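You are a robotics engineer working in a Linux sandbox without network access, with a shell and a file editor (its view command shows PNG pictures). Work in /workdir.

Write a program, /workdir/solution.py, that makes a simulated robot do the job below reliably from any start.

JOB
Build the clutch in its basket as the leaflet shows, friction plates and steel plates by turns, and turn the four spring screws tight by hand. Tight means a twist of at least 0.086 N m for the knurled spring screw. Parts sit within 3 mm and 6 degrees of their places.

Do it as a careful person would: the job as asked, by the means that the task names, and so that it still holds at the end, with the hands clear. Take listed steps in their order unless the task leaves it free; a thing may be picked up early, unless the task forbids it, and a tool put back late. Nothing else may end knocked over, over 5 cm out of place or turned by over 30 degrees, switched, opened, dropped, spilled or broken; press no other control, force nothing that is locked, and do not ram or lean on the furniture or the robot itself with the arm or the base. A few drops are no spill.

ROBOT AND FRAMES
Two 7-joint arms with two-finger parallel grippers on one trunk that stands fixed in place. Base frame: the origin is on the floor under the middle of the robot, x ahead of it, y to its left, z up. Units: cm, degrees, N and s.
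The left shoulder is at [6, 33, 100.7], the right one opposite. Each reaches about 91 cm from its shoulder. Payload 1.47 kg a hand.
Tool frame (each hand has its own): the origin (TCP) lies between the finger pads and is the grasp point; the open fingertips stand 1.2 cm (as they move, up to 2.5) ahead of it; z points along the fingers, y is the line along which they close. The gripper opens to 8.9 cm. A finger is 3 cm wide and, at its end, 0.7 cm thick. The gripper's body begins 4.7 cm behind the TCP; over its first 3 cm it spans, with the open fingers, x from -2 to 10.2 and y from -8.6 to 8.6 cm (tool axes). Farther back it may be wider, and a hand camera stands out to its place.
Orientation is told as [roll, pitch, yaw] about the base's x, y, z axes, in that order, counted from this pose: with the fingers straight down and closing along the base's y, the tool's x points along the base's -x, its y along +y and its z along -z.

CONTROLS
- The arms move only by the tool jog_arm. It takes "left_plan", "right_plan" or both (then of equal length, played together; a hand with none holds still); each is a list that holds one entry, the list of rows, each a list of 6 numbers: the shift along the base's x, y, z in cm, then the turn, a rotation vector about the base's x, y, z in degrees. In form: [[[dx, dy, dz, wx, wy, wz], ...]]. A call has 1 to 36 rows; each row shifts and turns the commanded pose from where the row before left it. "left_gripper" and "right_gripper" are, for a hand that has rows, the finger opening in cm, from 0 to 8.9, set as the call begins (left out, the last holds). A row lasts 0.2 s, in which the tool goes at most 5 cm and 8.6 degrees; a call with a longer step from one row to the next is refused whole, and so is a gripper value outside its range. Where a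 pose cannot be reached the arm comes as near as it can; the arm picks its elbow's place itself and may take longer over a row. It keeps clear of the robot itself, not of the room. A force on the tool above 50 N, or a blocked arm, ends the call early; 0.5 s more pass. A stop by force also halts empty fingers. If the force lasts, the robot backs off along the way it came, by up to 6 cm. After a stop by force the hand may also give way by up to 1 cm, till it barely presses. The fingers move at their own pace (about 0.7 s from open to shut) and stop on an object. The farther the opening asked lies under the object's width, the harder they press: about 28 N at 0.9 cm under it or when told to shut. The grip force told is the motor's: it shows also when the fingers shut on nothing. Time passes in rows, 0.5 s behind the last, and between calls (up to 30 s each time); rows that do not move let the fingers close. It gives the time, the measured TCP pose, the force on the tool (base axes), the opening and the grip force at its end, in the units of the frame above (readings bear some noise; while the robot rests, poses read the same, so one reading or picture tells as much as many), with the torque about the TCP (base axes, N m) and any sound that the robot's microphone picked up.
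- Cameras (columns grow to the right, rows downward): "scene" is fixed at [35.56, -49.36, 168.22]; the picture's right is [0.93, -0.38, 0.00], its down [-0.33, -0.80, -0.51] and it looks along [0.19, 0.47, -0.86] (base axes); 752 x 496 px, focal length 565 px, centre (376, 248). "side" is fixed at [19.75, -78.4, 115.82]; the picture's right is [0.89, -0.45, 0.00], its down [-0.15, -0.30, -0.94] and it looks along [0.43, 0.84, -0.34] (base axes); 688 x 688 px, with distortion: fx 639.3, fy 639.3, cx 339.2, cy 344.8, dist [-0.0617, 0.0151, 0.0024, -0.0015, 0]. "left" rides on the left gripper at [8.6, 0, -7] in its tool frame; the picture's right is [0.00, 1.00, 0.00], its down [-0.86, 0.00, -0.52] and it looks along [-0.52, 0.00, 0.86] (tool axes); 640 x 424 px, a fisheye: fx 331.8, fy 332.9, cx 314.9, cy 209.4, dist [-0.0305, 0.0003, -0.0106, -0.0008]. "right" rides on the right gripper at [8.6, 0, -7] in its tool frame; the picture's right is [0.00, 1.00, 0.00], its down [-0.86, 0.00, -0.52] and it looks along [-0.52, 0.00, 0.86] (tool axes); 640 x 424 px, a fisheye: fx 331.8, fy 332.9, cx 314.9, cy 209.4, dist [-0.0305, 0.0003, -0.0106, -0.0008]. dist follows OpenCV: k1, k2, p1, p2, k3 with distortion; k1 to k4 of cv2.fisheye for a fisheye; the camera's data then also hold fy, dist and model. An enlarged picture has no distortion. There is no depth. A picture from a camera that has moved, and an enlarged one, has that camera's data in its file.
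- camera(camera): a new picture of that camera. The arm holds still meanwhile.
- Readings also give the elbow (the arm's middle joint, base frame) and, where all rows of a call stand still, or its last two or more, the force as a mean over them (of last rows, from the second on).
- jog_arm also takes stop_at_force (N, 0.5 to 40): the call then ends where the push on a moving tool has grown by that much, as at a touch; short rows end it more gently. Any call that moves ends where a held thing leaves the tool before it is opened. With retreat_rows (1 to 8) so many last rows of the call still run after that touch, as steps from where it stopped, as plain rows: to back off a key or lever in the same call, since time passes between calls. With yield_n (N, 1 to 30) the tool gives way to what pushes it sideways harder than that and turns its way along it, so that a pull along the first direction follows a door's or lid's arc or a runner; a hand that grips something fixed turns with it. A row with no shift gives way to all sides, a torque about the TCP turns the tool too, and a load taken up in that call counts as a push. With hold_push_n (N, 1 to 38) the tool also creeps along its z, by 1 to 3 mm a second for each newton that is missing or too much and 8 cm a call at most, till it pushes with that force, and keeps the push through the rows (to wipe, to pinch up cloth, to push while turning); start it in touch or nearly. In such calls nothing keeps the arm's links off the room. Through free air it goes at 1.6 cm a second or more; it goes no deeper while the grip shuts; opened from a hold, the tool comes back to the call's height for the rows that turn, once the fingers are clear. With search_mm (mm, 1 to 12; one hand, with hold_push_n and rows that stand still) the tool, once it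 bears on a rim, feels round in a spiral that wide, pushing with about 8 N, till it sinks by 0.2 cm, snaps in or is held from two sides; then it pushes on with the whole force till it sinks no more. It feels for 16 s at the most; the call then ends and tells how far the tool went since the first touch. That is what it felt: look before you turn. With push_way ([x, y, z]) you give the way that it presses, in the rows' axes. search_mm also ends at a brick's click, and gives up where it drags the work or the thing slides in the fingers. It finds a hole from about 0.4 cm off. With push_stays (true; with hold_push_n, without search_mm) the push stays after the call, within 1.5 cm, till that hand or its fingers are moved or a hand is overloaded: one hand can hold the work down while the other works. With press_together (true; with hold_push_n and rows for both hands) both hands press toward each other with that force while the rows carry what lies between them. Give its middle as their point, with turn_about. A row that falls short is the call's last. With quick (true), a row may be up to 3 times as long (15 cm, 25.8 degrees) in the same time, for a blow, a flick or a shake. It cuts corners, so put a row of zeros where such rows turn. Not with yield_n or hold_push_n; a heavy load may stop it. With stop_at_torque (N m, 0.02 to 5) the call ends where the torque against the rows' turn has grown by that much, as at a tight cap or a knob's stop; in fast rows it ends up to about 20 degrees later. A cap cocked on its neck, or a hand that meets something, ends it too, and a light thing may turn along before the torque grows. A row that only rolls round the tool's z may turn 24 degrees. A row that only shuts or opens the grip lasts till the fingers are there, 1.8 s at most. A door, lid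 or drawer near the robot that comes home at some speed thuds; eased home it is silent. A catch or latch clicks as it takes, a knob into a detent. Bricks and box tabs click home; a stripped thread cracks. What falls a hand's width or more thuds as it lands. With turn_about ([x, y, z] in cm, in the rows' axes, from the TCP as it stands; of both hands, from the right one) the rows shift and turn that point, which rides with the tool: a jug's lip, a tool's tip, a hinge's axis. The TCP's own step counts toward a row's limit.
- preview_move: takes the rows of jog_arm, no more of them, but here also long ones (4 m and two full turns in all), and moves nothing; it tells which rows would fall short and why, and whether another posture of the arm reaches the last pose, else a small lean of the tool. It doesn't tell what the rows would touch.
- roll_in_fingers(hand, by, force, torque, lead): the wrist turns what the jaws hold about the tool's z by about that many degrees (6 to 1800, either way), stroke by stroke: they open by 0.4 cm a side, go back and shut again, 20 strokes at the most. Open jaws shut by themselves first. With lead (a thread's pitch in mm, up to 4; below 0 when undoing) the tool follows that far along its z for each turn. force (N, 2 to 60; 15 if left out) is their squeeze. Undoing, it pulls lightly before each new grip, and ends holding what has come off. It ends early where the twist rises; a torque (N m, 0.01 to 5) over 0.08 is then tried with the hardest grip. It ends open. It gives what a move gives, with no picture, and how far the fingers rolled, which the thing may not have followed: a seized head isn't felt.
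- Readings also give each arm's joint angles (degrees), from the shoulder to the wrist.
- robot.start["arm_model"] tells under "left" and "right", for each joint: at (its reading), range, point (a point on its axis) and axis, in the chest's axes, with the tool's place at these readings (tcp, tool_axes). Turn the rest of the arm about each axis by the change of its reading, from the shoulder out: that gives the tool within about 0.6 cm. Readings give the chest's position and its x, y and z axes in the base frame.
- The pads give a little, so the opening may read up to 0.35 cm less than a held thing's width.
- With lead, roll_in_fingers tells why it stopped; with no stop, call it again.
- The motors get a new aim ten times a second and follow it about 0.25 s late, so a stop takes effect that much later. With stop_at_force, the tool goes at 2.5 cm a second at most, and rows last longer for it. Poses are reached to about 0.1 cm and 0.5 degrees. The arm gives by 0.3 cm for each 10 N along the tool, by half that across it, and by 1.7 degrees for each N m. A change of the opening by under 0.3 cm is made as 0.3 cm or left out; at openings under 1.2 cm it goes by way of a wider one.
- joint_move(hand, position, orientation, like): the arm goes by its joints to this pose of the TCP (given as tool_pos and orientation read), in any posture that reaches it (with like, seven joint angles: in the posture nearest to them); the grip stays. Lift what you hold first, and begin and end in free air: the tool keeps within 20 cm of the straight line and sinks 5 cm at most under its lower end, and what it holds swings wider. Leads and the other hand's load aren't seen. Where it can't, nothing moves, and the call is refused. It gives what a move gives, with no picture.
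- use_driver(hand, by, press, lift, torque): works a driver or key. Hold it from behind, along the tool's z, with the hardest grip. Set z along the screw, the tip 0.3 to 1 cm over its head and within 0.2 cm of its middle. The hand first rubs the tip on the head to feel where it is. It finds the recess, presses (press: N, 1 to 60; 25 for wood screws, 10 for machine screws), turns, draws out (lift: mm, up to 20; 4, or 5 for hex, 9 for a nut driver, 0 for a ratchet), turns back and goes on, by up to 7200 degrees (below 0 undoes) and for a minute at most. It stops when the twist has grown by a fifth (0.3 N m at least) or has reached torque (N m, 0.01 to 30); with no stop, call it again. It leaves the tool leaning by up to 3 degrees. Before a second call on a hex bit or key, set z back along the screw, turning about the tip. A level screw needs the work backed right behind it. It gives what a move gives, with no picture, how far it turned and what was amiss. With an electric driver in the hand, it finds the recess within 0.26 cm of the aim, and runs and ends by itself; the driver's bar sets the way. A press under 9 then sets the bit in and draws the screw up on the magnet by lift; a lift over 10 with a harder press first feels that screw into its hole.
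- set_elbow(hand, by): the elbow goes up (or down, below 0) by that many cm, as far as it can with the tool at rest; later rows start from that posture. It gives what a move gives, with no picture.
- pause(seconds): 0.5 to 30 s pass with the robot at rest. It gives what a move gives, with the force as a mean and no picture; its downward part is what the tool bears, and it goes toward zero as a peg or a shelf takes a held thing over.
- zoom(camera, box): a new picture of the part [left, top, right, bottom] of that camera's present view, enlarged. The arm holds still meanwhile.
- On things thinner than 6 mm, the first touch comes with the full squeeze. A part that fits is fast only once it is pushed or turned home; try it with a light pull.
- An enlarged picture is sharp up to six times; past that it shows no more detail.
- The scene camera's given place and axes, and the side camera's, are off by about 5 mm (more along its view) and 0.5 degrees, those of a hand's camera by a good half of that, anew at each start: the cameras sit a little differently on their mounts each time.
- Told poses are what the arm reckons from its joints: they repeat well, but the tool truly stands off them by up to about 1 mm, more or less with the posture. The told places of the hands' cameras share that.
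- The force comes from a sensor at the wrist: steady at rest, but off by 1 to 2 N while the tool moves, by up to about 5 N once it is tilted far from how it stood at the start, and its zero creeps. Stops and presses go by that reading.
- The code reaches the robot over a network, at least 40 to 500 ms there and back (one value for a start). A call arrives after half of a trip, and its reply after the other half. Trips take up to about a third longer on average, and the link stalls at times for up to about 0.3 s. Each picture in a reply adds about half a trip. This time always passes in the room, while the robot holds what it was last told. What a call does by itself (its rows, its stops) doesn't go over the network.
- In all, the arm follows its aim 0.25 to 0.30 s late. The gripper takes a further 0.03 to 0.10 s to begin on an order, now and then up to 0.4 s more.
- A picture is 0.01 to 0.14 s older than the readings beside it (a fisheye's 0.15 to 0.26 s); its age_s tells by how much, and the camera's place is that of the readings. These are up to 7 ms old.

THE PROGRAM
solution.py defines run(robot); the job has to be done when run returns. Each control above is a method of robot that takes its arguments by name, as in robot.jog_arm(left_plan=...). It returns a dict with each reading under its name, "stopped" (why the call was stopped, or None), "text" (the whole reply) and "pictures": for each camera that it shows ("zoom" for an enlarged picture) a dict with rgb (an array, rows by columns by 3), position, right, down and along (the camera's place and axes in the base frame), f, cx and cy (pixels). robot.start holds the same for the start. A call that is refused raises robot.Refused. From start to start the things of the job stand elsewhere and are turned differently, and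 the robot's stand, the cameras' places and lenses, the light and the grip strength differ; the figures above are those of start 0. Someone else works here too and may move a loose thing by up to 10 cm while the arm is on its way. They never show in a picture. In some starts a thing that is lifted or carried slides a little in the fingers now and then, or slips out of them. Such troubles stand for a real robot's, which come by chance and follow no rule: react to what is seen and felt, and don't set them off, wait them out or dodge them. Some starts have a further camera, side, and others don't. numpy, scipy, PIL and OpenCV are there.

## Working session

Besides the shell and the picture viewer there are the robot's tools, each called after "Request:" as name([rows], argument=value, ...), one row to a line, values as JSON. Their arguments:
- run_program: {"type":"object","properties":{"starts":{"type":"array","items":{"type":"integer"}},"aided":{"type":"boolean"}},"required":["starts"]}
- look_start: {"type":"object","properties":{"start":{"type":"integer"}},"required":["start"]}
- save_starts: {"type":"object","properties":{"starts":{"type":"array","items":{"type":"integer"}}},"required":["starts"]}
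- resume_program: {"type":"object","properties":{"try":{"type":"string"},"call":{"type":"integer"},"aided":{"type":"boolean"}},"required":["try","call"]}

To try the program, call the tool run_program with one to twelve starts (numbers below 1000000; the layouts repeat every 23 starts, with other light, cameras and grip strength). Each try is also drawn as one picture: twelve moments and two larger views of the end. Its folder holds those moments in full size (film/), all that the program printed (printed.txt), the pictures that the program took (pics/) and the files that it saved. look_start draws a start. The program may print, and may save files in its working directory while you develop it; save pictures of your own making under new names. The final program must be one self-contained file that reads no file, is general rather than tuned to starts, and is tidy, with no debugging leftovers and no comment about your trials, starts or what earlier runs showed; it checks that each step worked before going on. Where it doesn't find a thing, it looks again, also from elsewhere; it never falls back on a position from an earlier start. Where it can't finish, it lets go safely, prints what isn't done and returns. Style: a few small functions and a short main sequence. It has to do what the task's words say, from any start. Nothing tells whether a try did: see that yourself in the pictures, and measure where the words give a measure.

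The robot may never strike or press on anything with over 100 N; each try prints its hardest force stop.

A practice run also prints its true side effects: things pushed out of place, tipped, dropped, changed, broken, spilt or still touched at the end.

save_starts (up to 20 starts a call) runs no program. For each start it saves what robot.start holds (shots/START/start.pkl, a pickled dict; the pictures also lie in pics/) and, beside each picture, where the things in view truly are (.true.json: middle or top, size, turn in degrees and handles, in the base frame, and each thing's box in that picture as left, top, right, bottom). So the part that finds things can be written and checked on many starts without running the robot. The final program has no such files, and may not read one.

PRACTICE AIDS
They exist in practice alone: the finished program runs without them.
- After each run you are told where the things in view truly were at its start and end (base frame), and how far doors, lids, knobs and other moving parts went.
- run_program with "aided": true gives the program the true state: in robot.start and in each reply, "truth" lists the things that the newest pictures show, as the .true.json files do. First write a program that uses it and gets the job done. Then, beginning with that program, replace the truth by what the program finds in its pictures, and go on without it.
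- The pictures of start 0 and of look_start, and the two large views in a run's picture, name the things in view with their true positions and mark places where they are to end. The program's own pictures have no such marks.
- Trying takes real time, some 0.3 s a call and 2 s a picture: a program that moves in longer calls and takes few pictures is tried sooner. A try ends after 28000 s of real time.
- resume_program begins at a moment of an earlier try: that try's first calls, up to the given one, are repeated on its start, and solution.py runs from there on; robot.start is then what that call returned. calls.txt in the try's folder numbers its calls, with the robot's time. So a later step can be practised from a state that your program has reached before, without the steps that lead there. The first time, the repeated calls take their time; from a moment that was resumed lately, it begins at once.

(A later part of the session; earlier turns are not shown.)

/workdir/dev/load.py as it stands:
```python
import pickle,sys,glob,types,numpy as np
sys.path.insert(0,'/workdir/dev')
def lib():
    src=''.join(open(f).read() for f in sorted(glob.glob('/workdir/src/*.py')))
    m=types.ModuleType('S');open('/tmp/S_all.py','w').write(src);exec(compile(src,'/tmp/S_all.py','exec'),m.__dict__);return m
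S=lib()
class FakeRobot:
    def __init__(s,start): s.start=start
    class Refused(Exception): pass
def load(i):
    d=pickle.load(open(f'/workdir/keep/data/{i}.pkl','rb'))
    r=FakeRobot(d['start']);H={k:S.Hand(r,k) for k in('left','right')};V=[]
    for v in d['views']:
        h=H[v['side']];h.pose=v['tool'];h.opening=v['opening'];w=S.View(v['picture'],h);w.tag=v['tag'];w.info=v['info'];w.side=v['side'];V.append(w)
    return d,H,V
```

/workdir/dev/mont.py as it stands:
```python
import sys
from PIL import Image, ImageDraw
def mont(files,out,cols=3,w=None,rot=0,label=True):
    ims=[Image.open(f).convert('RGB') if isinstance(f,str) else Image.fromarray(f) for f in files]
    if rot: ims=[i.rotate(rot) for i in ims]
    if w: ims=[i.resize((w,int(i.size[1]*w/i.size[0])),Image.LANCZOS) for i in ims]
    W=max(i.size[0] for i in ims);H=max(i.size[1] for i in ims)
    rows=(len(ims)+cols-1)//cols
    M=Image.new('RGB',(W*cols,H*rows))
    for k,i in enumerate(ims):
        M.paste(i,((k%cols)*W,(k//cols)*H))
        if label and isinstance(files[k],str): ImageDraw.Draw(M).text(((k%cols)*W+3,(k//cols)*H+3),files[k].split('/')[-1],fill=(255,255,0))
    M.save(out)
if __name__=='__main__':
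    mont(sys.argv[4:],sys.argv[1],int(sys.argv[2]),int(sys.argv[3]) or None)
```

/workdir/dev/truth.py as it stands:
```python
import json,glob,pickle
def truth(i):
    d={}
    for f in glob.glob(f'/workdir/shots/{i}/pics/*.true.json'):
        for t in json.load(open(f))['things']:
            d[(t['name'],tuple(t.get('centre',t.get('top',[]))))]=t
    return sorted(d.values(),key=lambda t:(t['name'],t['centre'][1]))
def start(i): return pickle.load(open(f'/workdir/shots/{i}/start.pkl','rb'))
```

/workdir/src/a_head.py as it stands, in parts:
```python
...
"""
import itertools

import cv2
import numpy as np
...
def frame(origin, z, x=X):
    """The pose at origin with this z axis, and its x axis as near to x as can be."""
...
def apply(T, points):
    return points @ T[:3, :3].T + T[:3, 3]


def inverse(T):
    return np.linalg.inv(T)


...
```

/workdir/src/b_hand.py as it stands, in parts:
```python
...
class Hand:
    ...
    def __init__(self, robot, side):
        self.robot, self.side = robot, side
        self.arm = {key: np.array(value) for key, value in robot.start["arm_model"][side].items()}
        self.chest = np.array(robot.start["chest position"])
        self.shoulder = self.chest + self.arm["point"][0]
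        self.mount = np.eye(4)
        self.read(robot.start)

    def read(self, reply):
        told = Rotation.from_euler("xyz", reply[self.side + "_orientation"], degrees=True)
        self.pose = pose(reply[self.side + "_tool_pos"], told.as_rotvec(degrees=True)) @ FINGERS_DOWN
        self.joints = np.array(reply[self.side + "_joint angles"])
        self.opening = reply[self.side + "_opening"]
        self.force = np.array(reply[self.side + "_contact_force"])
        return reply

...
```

View /tmp/v/a.png

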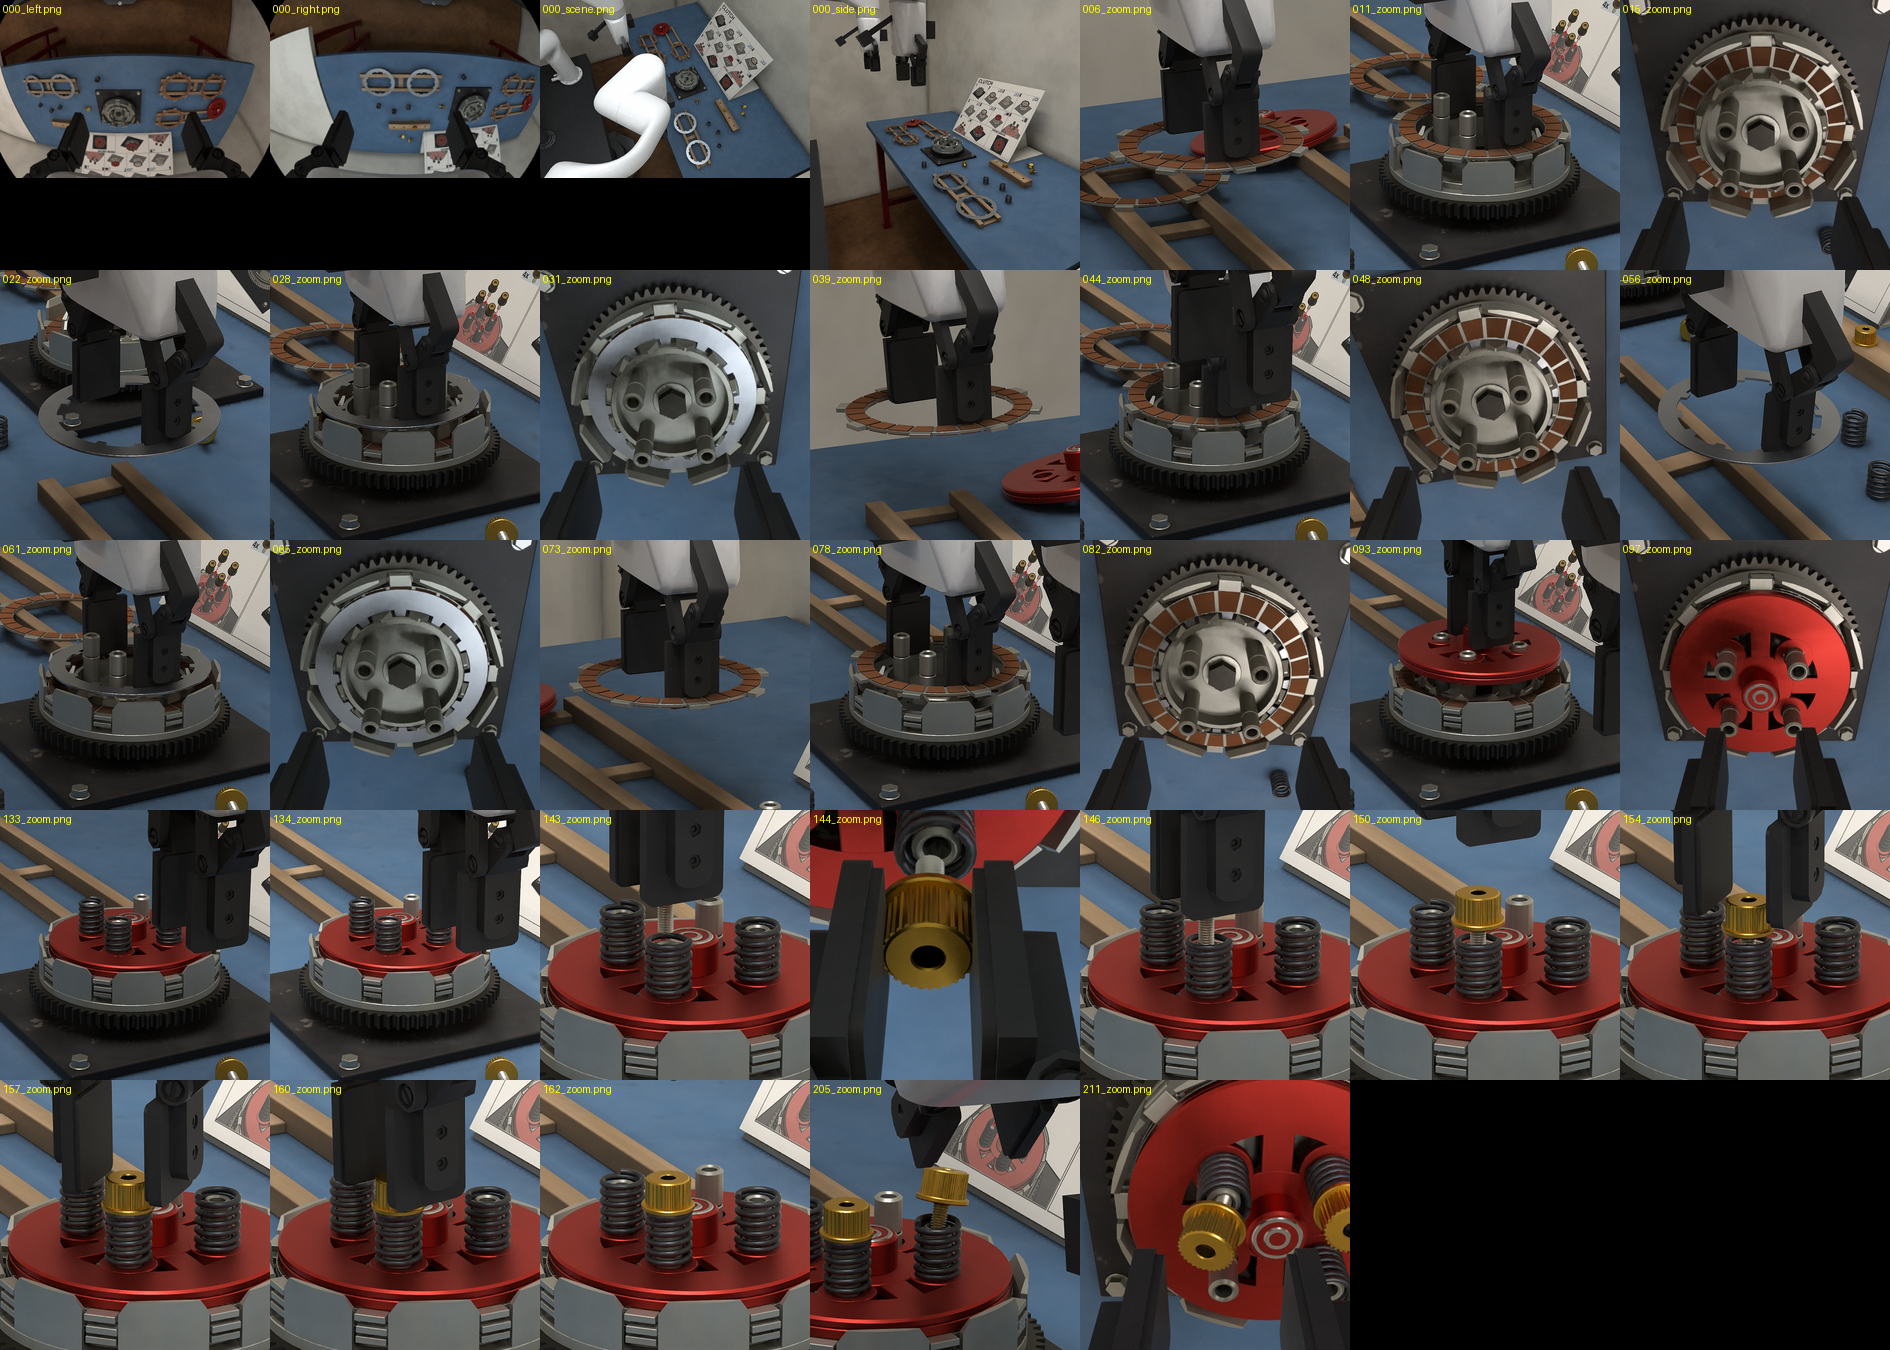

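```bash
cd /workdir; cat dev/m1.py dev/m2.py dev/m3.py; cat dev/e2.py | head -40
```

```text
from vis import *
np.set_printoptions(precision=3,suppress=True,linewidth=150)
Z=sorted(glob.glob('/workdir/runs/005_start0/pics/*zoom.png'))[-8:]
vs=[V(z) for z in Z]
# rough triangulation from two hand-read views
a,b=vs[2],vs[7]
k=640/520
ua=(np.array([[764,729],[662,788],[727,874],[822,825]])-520)*k
ub=(np.array([[1195,823],[1218,881],[1306,882],[1306,823]])-[1040,520])*k
def posts(x): return np.array([x[:3]+x[4]*np.array([np.cos(t),np.sin(t),0]) for t in np.radians(x[3]+45+90*np.arange(4))])
def r(x):
    return np.concatenate([np.linalg.norm(v.proj(posts(x))[:,None]-u,axis=2).min(0) for v,u in ((a,ua),(b,ub))])
s=least_squares(r,[64,6,81,0,2.6]);print(s.x,s.fun)
def model(x):
    M=np.vstack([around(circle(np.array([x[10],0,0]),x[11]),4,45),around(circle(np.array([x[10],0,0]),x[12]),4,45)])
    return place(M,[*x[:3],0,0,x[3]]),x[4:10]
pol=np.r_[np.ones(96),-np.ones(96)]
x=np.r_[s.x[:4],np.zeros(6),s.x[4],.3,.55]
x=fit(vs,model,x,[.4,.3,.2,.15,.1,.1],pol,prior=lambda x:np.r_[x[4:10]*2])
print(x)
from mont import mont
M,m=model(x)
mont([draw(v,M,m)[400:1100,250:950] for v in vs[:6]],'/tmp/a.png',3,500)
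from vis import *
from mont import mont
np.set_printoptions(precision=3,suppress=True,linewidth=150)
Z=sorted(glob.glob('/workdir/runs/005_start0/pics/*zoom.png'))[-8:]
vs=[V(z) for z in Z]
mL=np.array([-0.176,-0.132,-0.313,-0.203,-0.33,0.082])
for v in vs: v.m=mL
c=np.array([64.013,4.131,0])
# edge strength of circles over (r,z)
rs=np.arange(.8,7,.02);zs=np.arange(74,81,.02)
a=np.linspace(0,2*np.pi,120,endpoint=False)
S=np.zeros((len(zs),len(rs)))
for v in vs:
    g=cv2.GaussianBlur(np.log(v.rgb.mean(2)+10).astype('float32'),(0,0),.8)
    for i,z in enumerate(zs):
        P=np.stack([c[0]+np.outer(np.cos(a),rs),c[1]+np.outer(np.sin(a),rs),np.full((120,len(rs)),z)],-1)
        u=v.proj(P).astype('float32');I=cv2.remap(g,u[...,0],u[...,1],cv2.INTER_LINEAR)
        S[i]+=np.minimum(abs(np.gradient(I,axis=1)),.05).mean(0)
from scipy.ndimage import maximum_filter
pk=np.argwhere((S==maximum_filter(S,(21,5))))
pk=sorted(pk,key=lambda p:-S[tuple(p)])[:16]
for i,j in pk: print('r %.2f z %.2f s %.3f'%(rs[j],zs[i],S[i,j]))
def model(x): return place(around(line([x[4],-8,0],[x[4],8,0],30),4),[*x[:3],0,0,x[3]]),mL
print('base',fit(vs,model,np.array([64,4.1,74.8,0,8.5]),[1,.6,.3,.2]))
ims=[np.median([v.ortho([c[0],c[1],z],7) for v in vs[:7]],0).astype('uint8') for z in (77.,78.3,79.2)]
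Z=sorted(glob.glob('/workdir/runs/006_start0/pics/*zoom.png'))[7:]
W=[V(z) for z in Z]
def steel(x): return place(np.vstack([circle(np.zeros(3),x[4],72),around(np.vstack([circle(np.zeros(3),x[5],72)[2:5],line([x[6],-.2,0],[x[6],.2,0],3),line([4.05,x[7],0],[4.3,x[7],0],2),line([4.05,-x[7],0],[4.3,-x[7],0],2)]),12)]),[x[0],x[1],75.6,0,0,x[3]]),np.zeros(6)
for w in W[:2]:
    x=fit([w],steel,np.array([53.5,-17.6,75.6,-80,5.45,4.35,3.95,.3]),[.6,.3,.2,.1]);print('steel',x)
ims.append(draw(w,*steel(x),1))
def fric(x): return place(np.vstack([circle(np.zeros(3),x[5],72),around(np.vstack([circle(np.zeros(3),x[4],72)[2:8],line([x[6],-.4,0],[x[6],.4,0],3),line([5.6,x[7],0],[6,x[7],0],2),line([5.6,-x[7],0],[6,-x[7],0],2)]),8)]),[x[0],x[1],x[2],0,0,x[3]]),mL
x=fit(W[2:4],fric,np.array([54,25.2,75.7,-90,5.45,4.35,6.05,.6]),[.4,.3,.2,.1]);print('fric',x)
ims.append(draw(W[2],*fric(x),1))
def red(x): return place(np.vstack([circle(np.zeros(3),x[6],72),around(circle(np.array([x[7],0,0]),x[8]),4,45),circle(np.array([0,0,x[9]]),x[10])]),x[:6]),mL
x=np.array([65.3,47.3,75.6,-5,-7,125,5.45,2.67,.65,1.4,.9])
x=fit(W[4:7],red,x,[.6,.4,.3,.2,.1]);print('red',x)
ims.append(draw(W[5],*red(x),1))
mont(ims,'/tmp/a.png',3,561)
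from vis import *
from mont import mont
from truth import *
ims=[];out={}
for i in range(23):
    v=V(f'/workdir/shots/{i}/pics/000_left.png')
    o=v.ortho([55,8,74.8],32,5).astype('float32')
    b=np.log((o[...,2]+5)/(o[...,0]+5));nb=((b<.25)&(b>-.25)).astype('float32')
    g=(np.arange(111)-55)/5;X,Y=np.meshgrid(g,-g);best=None
    for a in range(-20,21,1):
        c,s=np.cos(np.radians(a)),np.sin(np.radians(a));d=np.maximum(abs(X*c+Y*s),abs(-X*s+Y*c))
        T=np.where((d<8.4)&(d>7),1,np.where((d>8.4)&(d<9.6),-1,0)).astype('float32')
        S=cv2.filter2D(nb,-1,T);k=np.unravel_index(S.argmax(),S.shape)
        if best is None or S[k]>best[0]: best=(S[k],55+(k[1]/5-32),8-(k[0]/5-32),a)
    _,x,y,a=best;out[i]=(x,y,a)
    print(i,'%.1f %.1f %d'%(x,y,a),'rL %.0f rR %.0f'%(np.hypot(x-6,y-33),np.hypot(x-6,y+33)))
    ims.append((255*(v.ortho([x,y,79],11,12)/255)**.7).astype('uint8'))
mont(ims,'/tmp/a.png',6)
json.dump(out,open('baskets.json','w'))
B=np.array([64.0,4.1,0])
def inside(robot,H,c,ang,n,yaw,w,spread):
    c=np.array([*c,0.]);per=360/n
    jump(H,c+Z*92,ori(0,0,yaw))
    H.go(c+Z*(75.1+tip(w)),ori(0,0,yaw),opening=w-.8,rest=2);H.say('down');joints(H)
    H.fingers(w+spread);H.say('spread')
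    H.go(c+Z*84,ori(0,0,yaw),rest=2);H.say('lift')
    fixed_zoom(robot,'side',c+Z*83,8)
    d=-((ang+per/2)%per-per/2)
    H.go(B+Z*84.5,ori(0,0,yaw+d),rest=2);H.go(B+Z*83,ori(0,0,yaw+d),rest=2);H.say('over');joints(H)
    H.go(B+Z*(78.95+tip(w-.4)),ori(0,0,yaw+d),step=.2,stop_at_force=4);H.say('in')
    fixed_zoom(robot,'side',B+Z*79,9)
    H.fingers(w-.3);H.say('rel')
    H.go(B+Z*88,rest=2)
    H.zoom_at(B+Z*79,7.5)
    H.go(c+Z*92);joints(H)
def run(robot):
    L=Hand(robot,'left');R=Hand(robot,'right')
    inside(robot,L,[53.99,25.27],-89.8,8,180,6.6,.4)
    inside(robot,R,[53.5,-17.6],-79.8,12,186,6.2,.4)
    inside(robot,L,[54,40.65],-72,8,186,6.6,.6)
    inside(robot,R,[53.4,-32.6],-58,12,181,6.35,.6)
    inside(robot,L,[69.5,25.25],-54,8,175,6.6,.2)
    T=rot([-5.94,-7.46,0]);c=np.array([65.29,47.37,75.72]);n=T@Z
    G=T@ori(0,0,215.47);p=c+n*(2.52+.2)
    L.go(p+n*8,G,opening=3.2);L.go(p,G,rest=2);L.fingers(0);L.say('red')
    L.go(p+Z*8,G,step=1);L.say('lift')
    L.go(B+Z*87,ori(0,0,180),rest=2);L.go(B+Z*85.5,ori(0,0,180),rest=2);L.say('over')
    L.go(B+Z*81.5,ori(0,0,180),step=.2,stop_at_force=5);L.say('in')
    fixed_zoom(robot,'side',B+Z*79,9)
    L.fingers(2.9);L.go(B+Z*88,rest=2);L.zoom_at(B+Z*79,7.5);L.go([50,25,92])
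    for s,a in (([50.9,-2.7],225),([64.1,-22.2],315),([66.3,-27.8],135)):
        s=np.array([*s,0]);G=ori(0,0,180);P=B+u(a)*2.67
        R.go(s+Z*86,G,opening=3);R.go(s+Z*(75.4+2.52),G,rest=2);R.fingers(1.4);R.say('spring')
        R.go(s+Z*86,G);R.go(P+Z*86.5,G,rest=2);R.go(P+Z*85.7,G,rest=2);R.say('over');joints(R)
        R.go(P+Z*83.4,G,step=.2,stop_at_force=3);R.say('in')
        R.fingers(2.5);R.go(P+Z*88,G)
    R.go([55,-20,92]);fixed_zoom(robot,'side',B+Z*79,9)
```

```bash
cd /workdir; cat > src/c_view.py <<'E'
# ---------------------------------------------------------------- pictures

class View:
    """A picture of a hand's camera, with its projection and the materials that it shows."""

    def __init__(self, picture, hand):
        self.picture, self.hand, self.rgb = picture, hand, picture["rgb"]
        self.told = frame(picture["position"], np.array(picture["along"]), np.array(picture["right"]))
        self.tool, self.opening = hand.pose, hand.opening

    @property
    def pose(self):
        return self.told @ self.hand.mount

    def pixels(self, seen):
        """Pixel coordinates of points given in the camera's frame."""
        p = self.picture
        off_axis = np.hypot(seen[..., :1], seen[..., 1:2]) + 1e-9
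        if p.get("model") == "fisheye":
            angle = np.minimum(np.arctan2(off_axis, seen[..., 2:]), 1.3)
            scale = angle * np.polyval([*p["dist"][::-1], 1], angle ** 2) / off_axis
        else:
            scale = 1 / np.maximum(seen[..., 2:], 0.1)
        return seen[..., :2] * scale * [p["f"], p.get("fy", p["f"])] + [p["cx"] - 0.5, p["cy"] - 0.5]

    def project(self, points):
        return self.pixels(apply(inverse(self.pose), points))

    def sample(self, image, points, outside=0):
        """The values that an image of this view has at a 2D array of points."""
        where = self.project(points).astype(np.float32)
        return cv2.remap(np.asarray(image, np.float32), where, None, cv2.INTER_LINEAR, borderValue=[outside] * 3)

    @cached_property
    def smooth(self):
        return cv2.GaussianBlur(np.sqrt(self.rgb.astype(np.float32)), (0, 0), 1)

    @cached_property
    def shows(self):
        """A mask for each material, told apart by how its colour differs from the table's."""
        r, g, b = np.log((self.smooth ** 2 + 4) / (self.hand.table_colour + 4)).transpose(2, 0, 1)
        warm, yellow = r - g, g - b
        bluish = (warm + yellow < 0.24) & (b > -1.3)
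        span = int(3.2 * self.picture["f"] / max(self.told[2, 3] - self.hand.basket[2, 3], 12))
        dark = b < ndimage.grey_closing(np.where(bluish, b, -9), size=span) - 0.42
        gold = (yellow > 0.8) & (yellow > warm + 0.3)
        wood = (warm + yellow > 0.72) & (warm < 0.58) & ~gold
        return {"table": bluish & ~dark, "dark": dark & (warm + yellow < 0.7), "gold": gold, "wood": wood,
                "red": warm > 1.05, "lining": (warm > 0.58) & (warm < 1.05) & (yellow > 0.4) & ~gold,
                "steel": (abs(warm + yellow - 0.46) < 0.22) & (g > -0.3)}


E
python3 - <<'E'
import re
s=open('/workdir/src/a_head.py').read()
s=s.replace("import itertools\n","import itertools\nfrom functools import cached_property\n")
open('/workdir/src/a_head.py','w').write(s)
s=open('/workdir/src/b_hand.py').read()
s=s.replace("""        self.mount = np.eye(4)
""","""        self.mount, self.basket = np.eye(4), pose(Z * 74)
        colours = robot.start["pictures"][side]["rgb"].reshape(-1, 3).astype(float)
        self.table_colour = np.median(colours[colours[:, 2] > 1.2 * colours[:, 0] + 8], axis=0)
""")
open('/workdir/src/b_hand.py','w').write(s)
E
cat >> dev/load.py <<'E'
PAL={'table':(40,60,140),'dark':(255,0,255),'gold':(255,255,0),'wood':(160,130,90),'red':(255,0,0),'lining':(0,200,0),'steel':(230,230,230)}
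def classes(v):
    im=np.zeros_like(v.rgb)
    for k,c in PAL.items(): im[v.shows[k]]=c
    return im
np.set_printoptions(precision=2,suppress=True,linewidth=170)
E
cat > /tmp/t.py <<'E'
import sys;sys.path.insert(0,'/workdir/dev')
from load import *
from mont import mont
ims=[]
for i in (0,6,7,13,16,20):
    d,H,V=load(i);print(H['left'].table_colour,H['right'].table_colour)
    ims+=[classes(v) for v in V if v.tag=='overview']
mont(ims[:9],'/tmp/v/a.png',3,640)
E
python3 /tmp/t.py
```

```text
[ 66.  82. 101.] [ 63.  86. 109.]
[ 78.  92. 107.] [ 75.  94. 114.]
[ 70.  89. 105.] [ 74.  98. 120.]
[ 64.  89. 114.] [ 75. 106. 138.]
[ 91. 119. 151.] [ 89. 118. 153.]
[60. 80. 97.] [55. 74. 92.]
```

View /tmp/v/a.png

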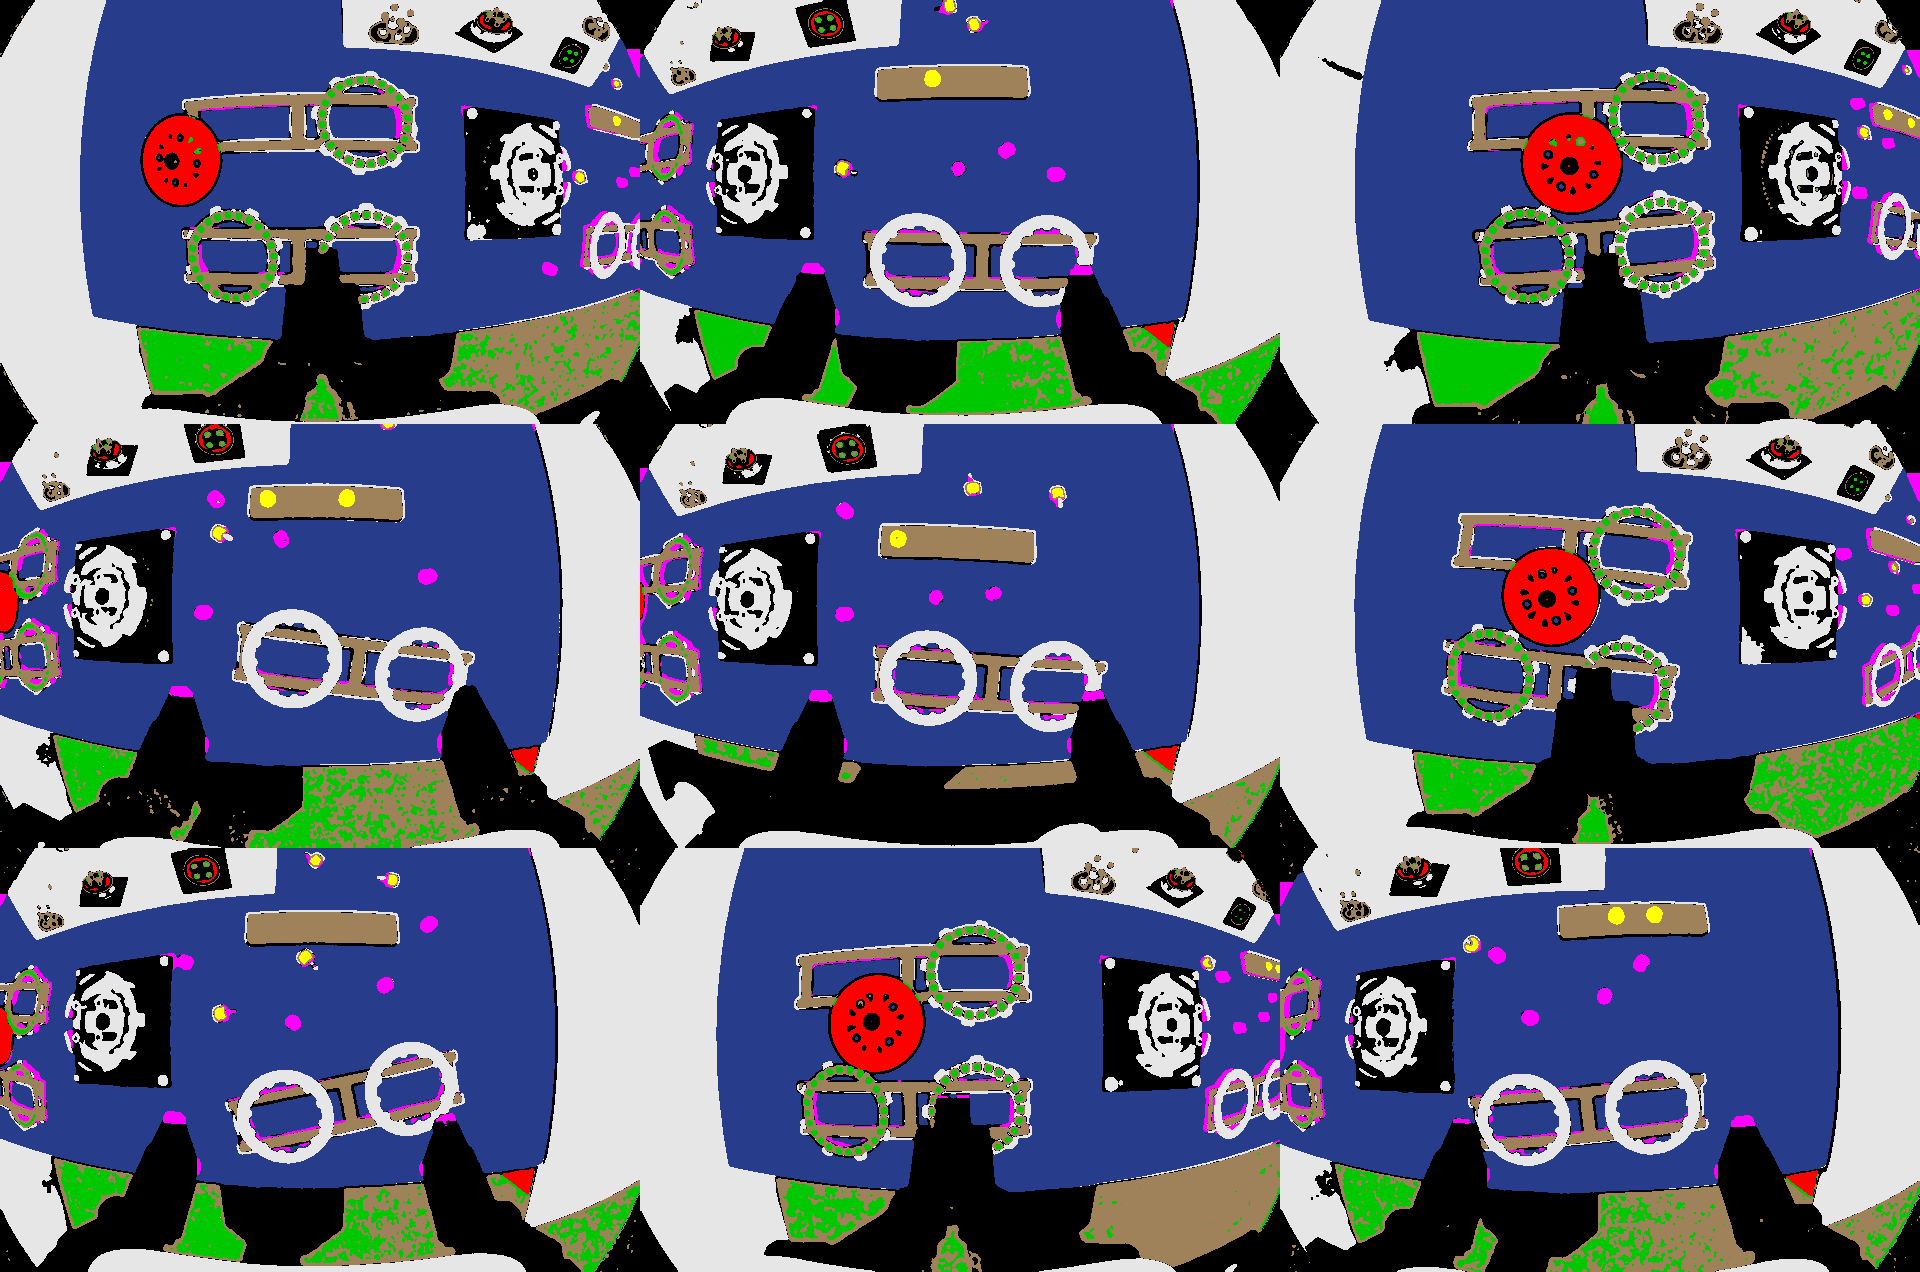

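```bash
cd /workdir; cat > /tmp/t.py <<'E'
import sys;sys.path.insert(0,'/workdir/dev')
from load import *
from mont import mont
ims=[]
for i in (0,6,13,20):
    d,H,V=load(i)
    ims+=[classes(v)[100:450,160:510] for v in V if v.tag in('top','second') and 'plate' not in v.info['name']]
mont(ims,'/tmp/v/a.png',8,230)
E
python3 /tmp/t.py
```

```text
(no output)
```

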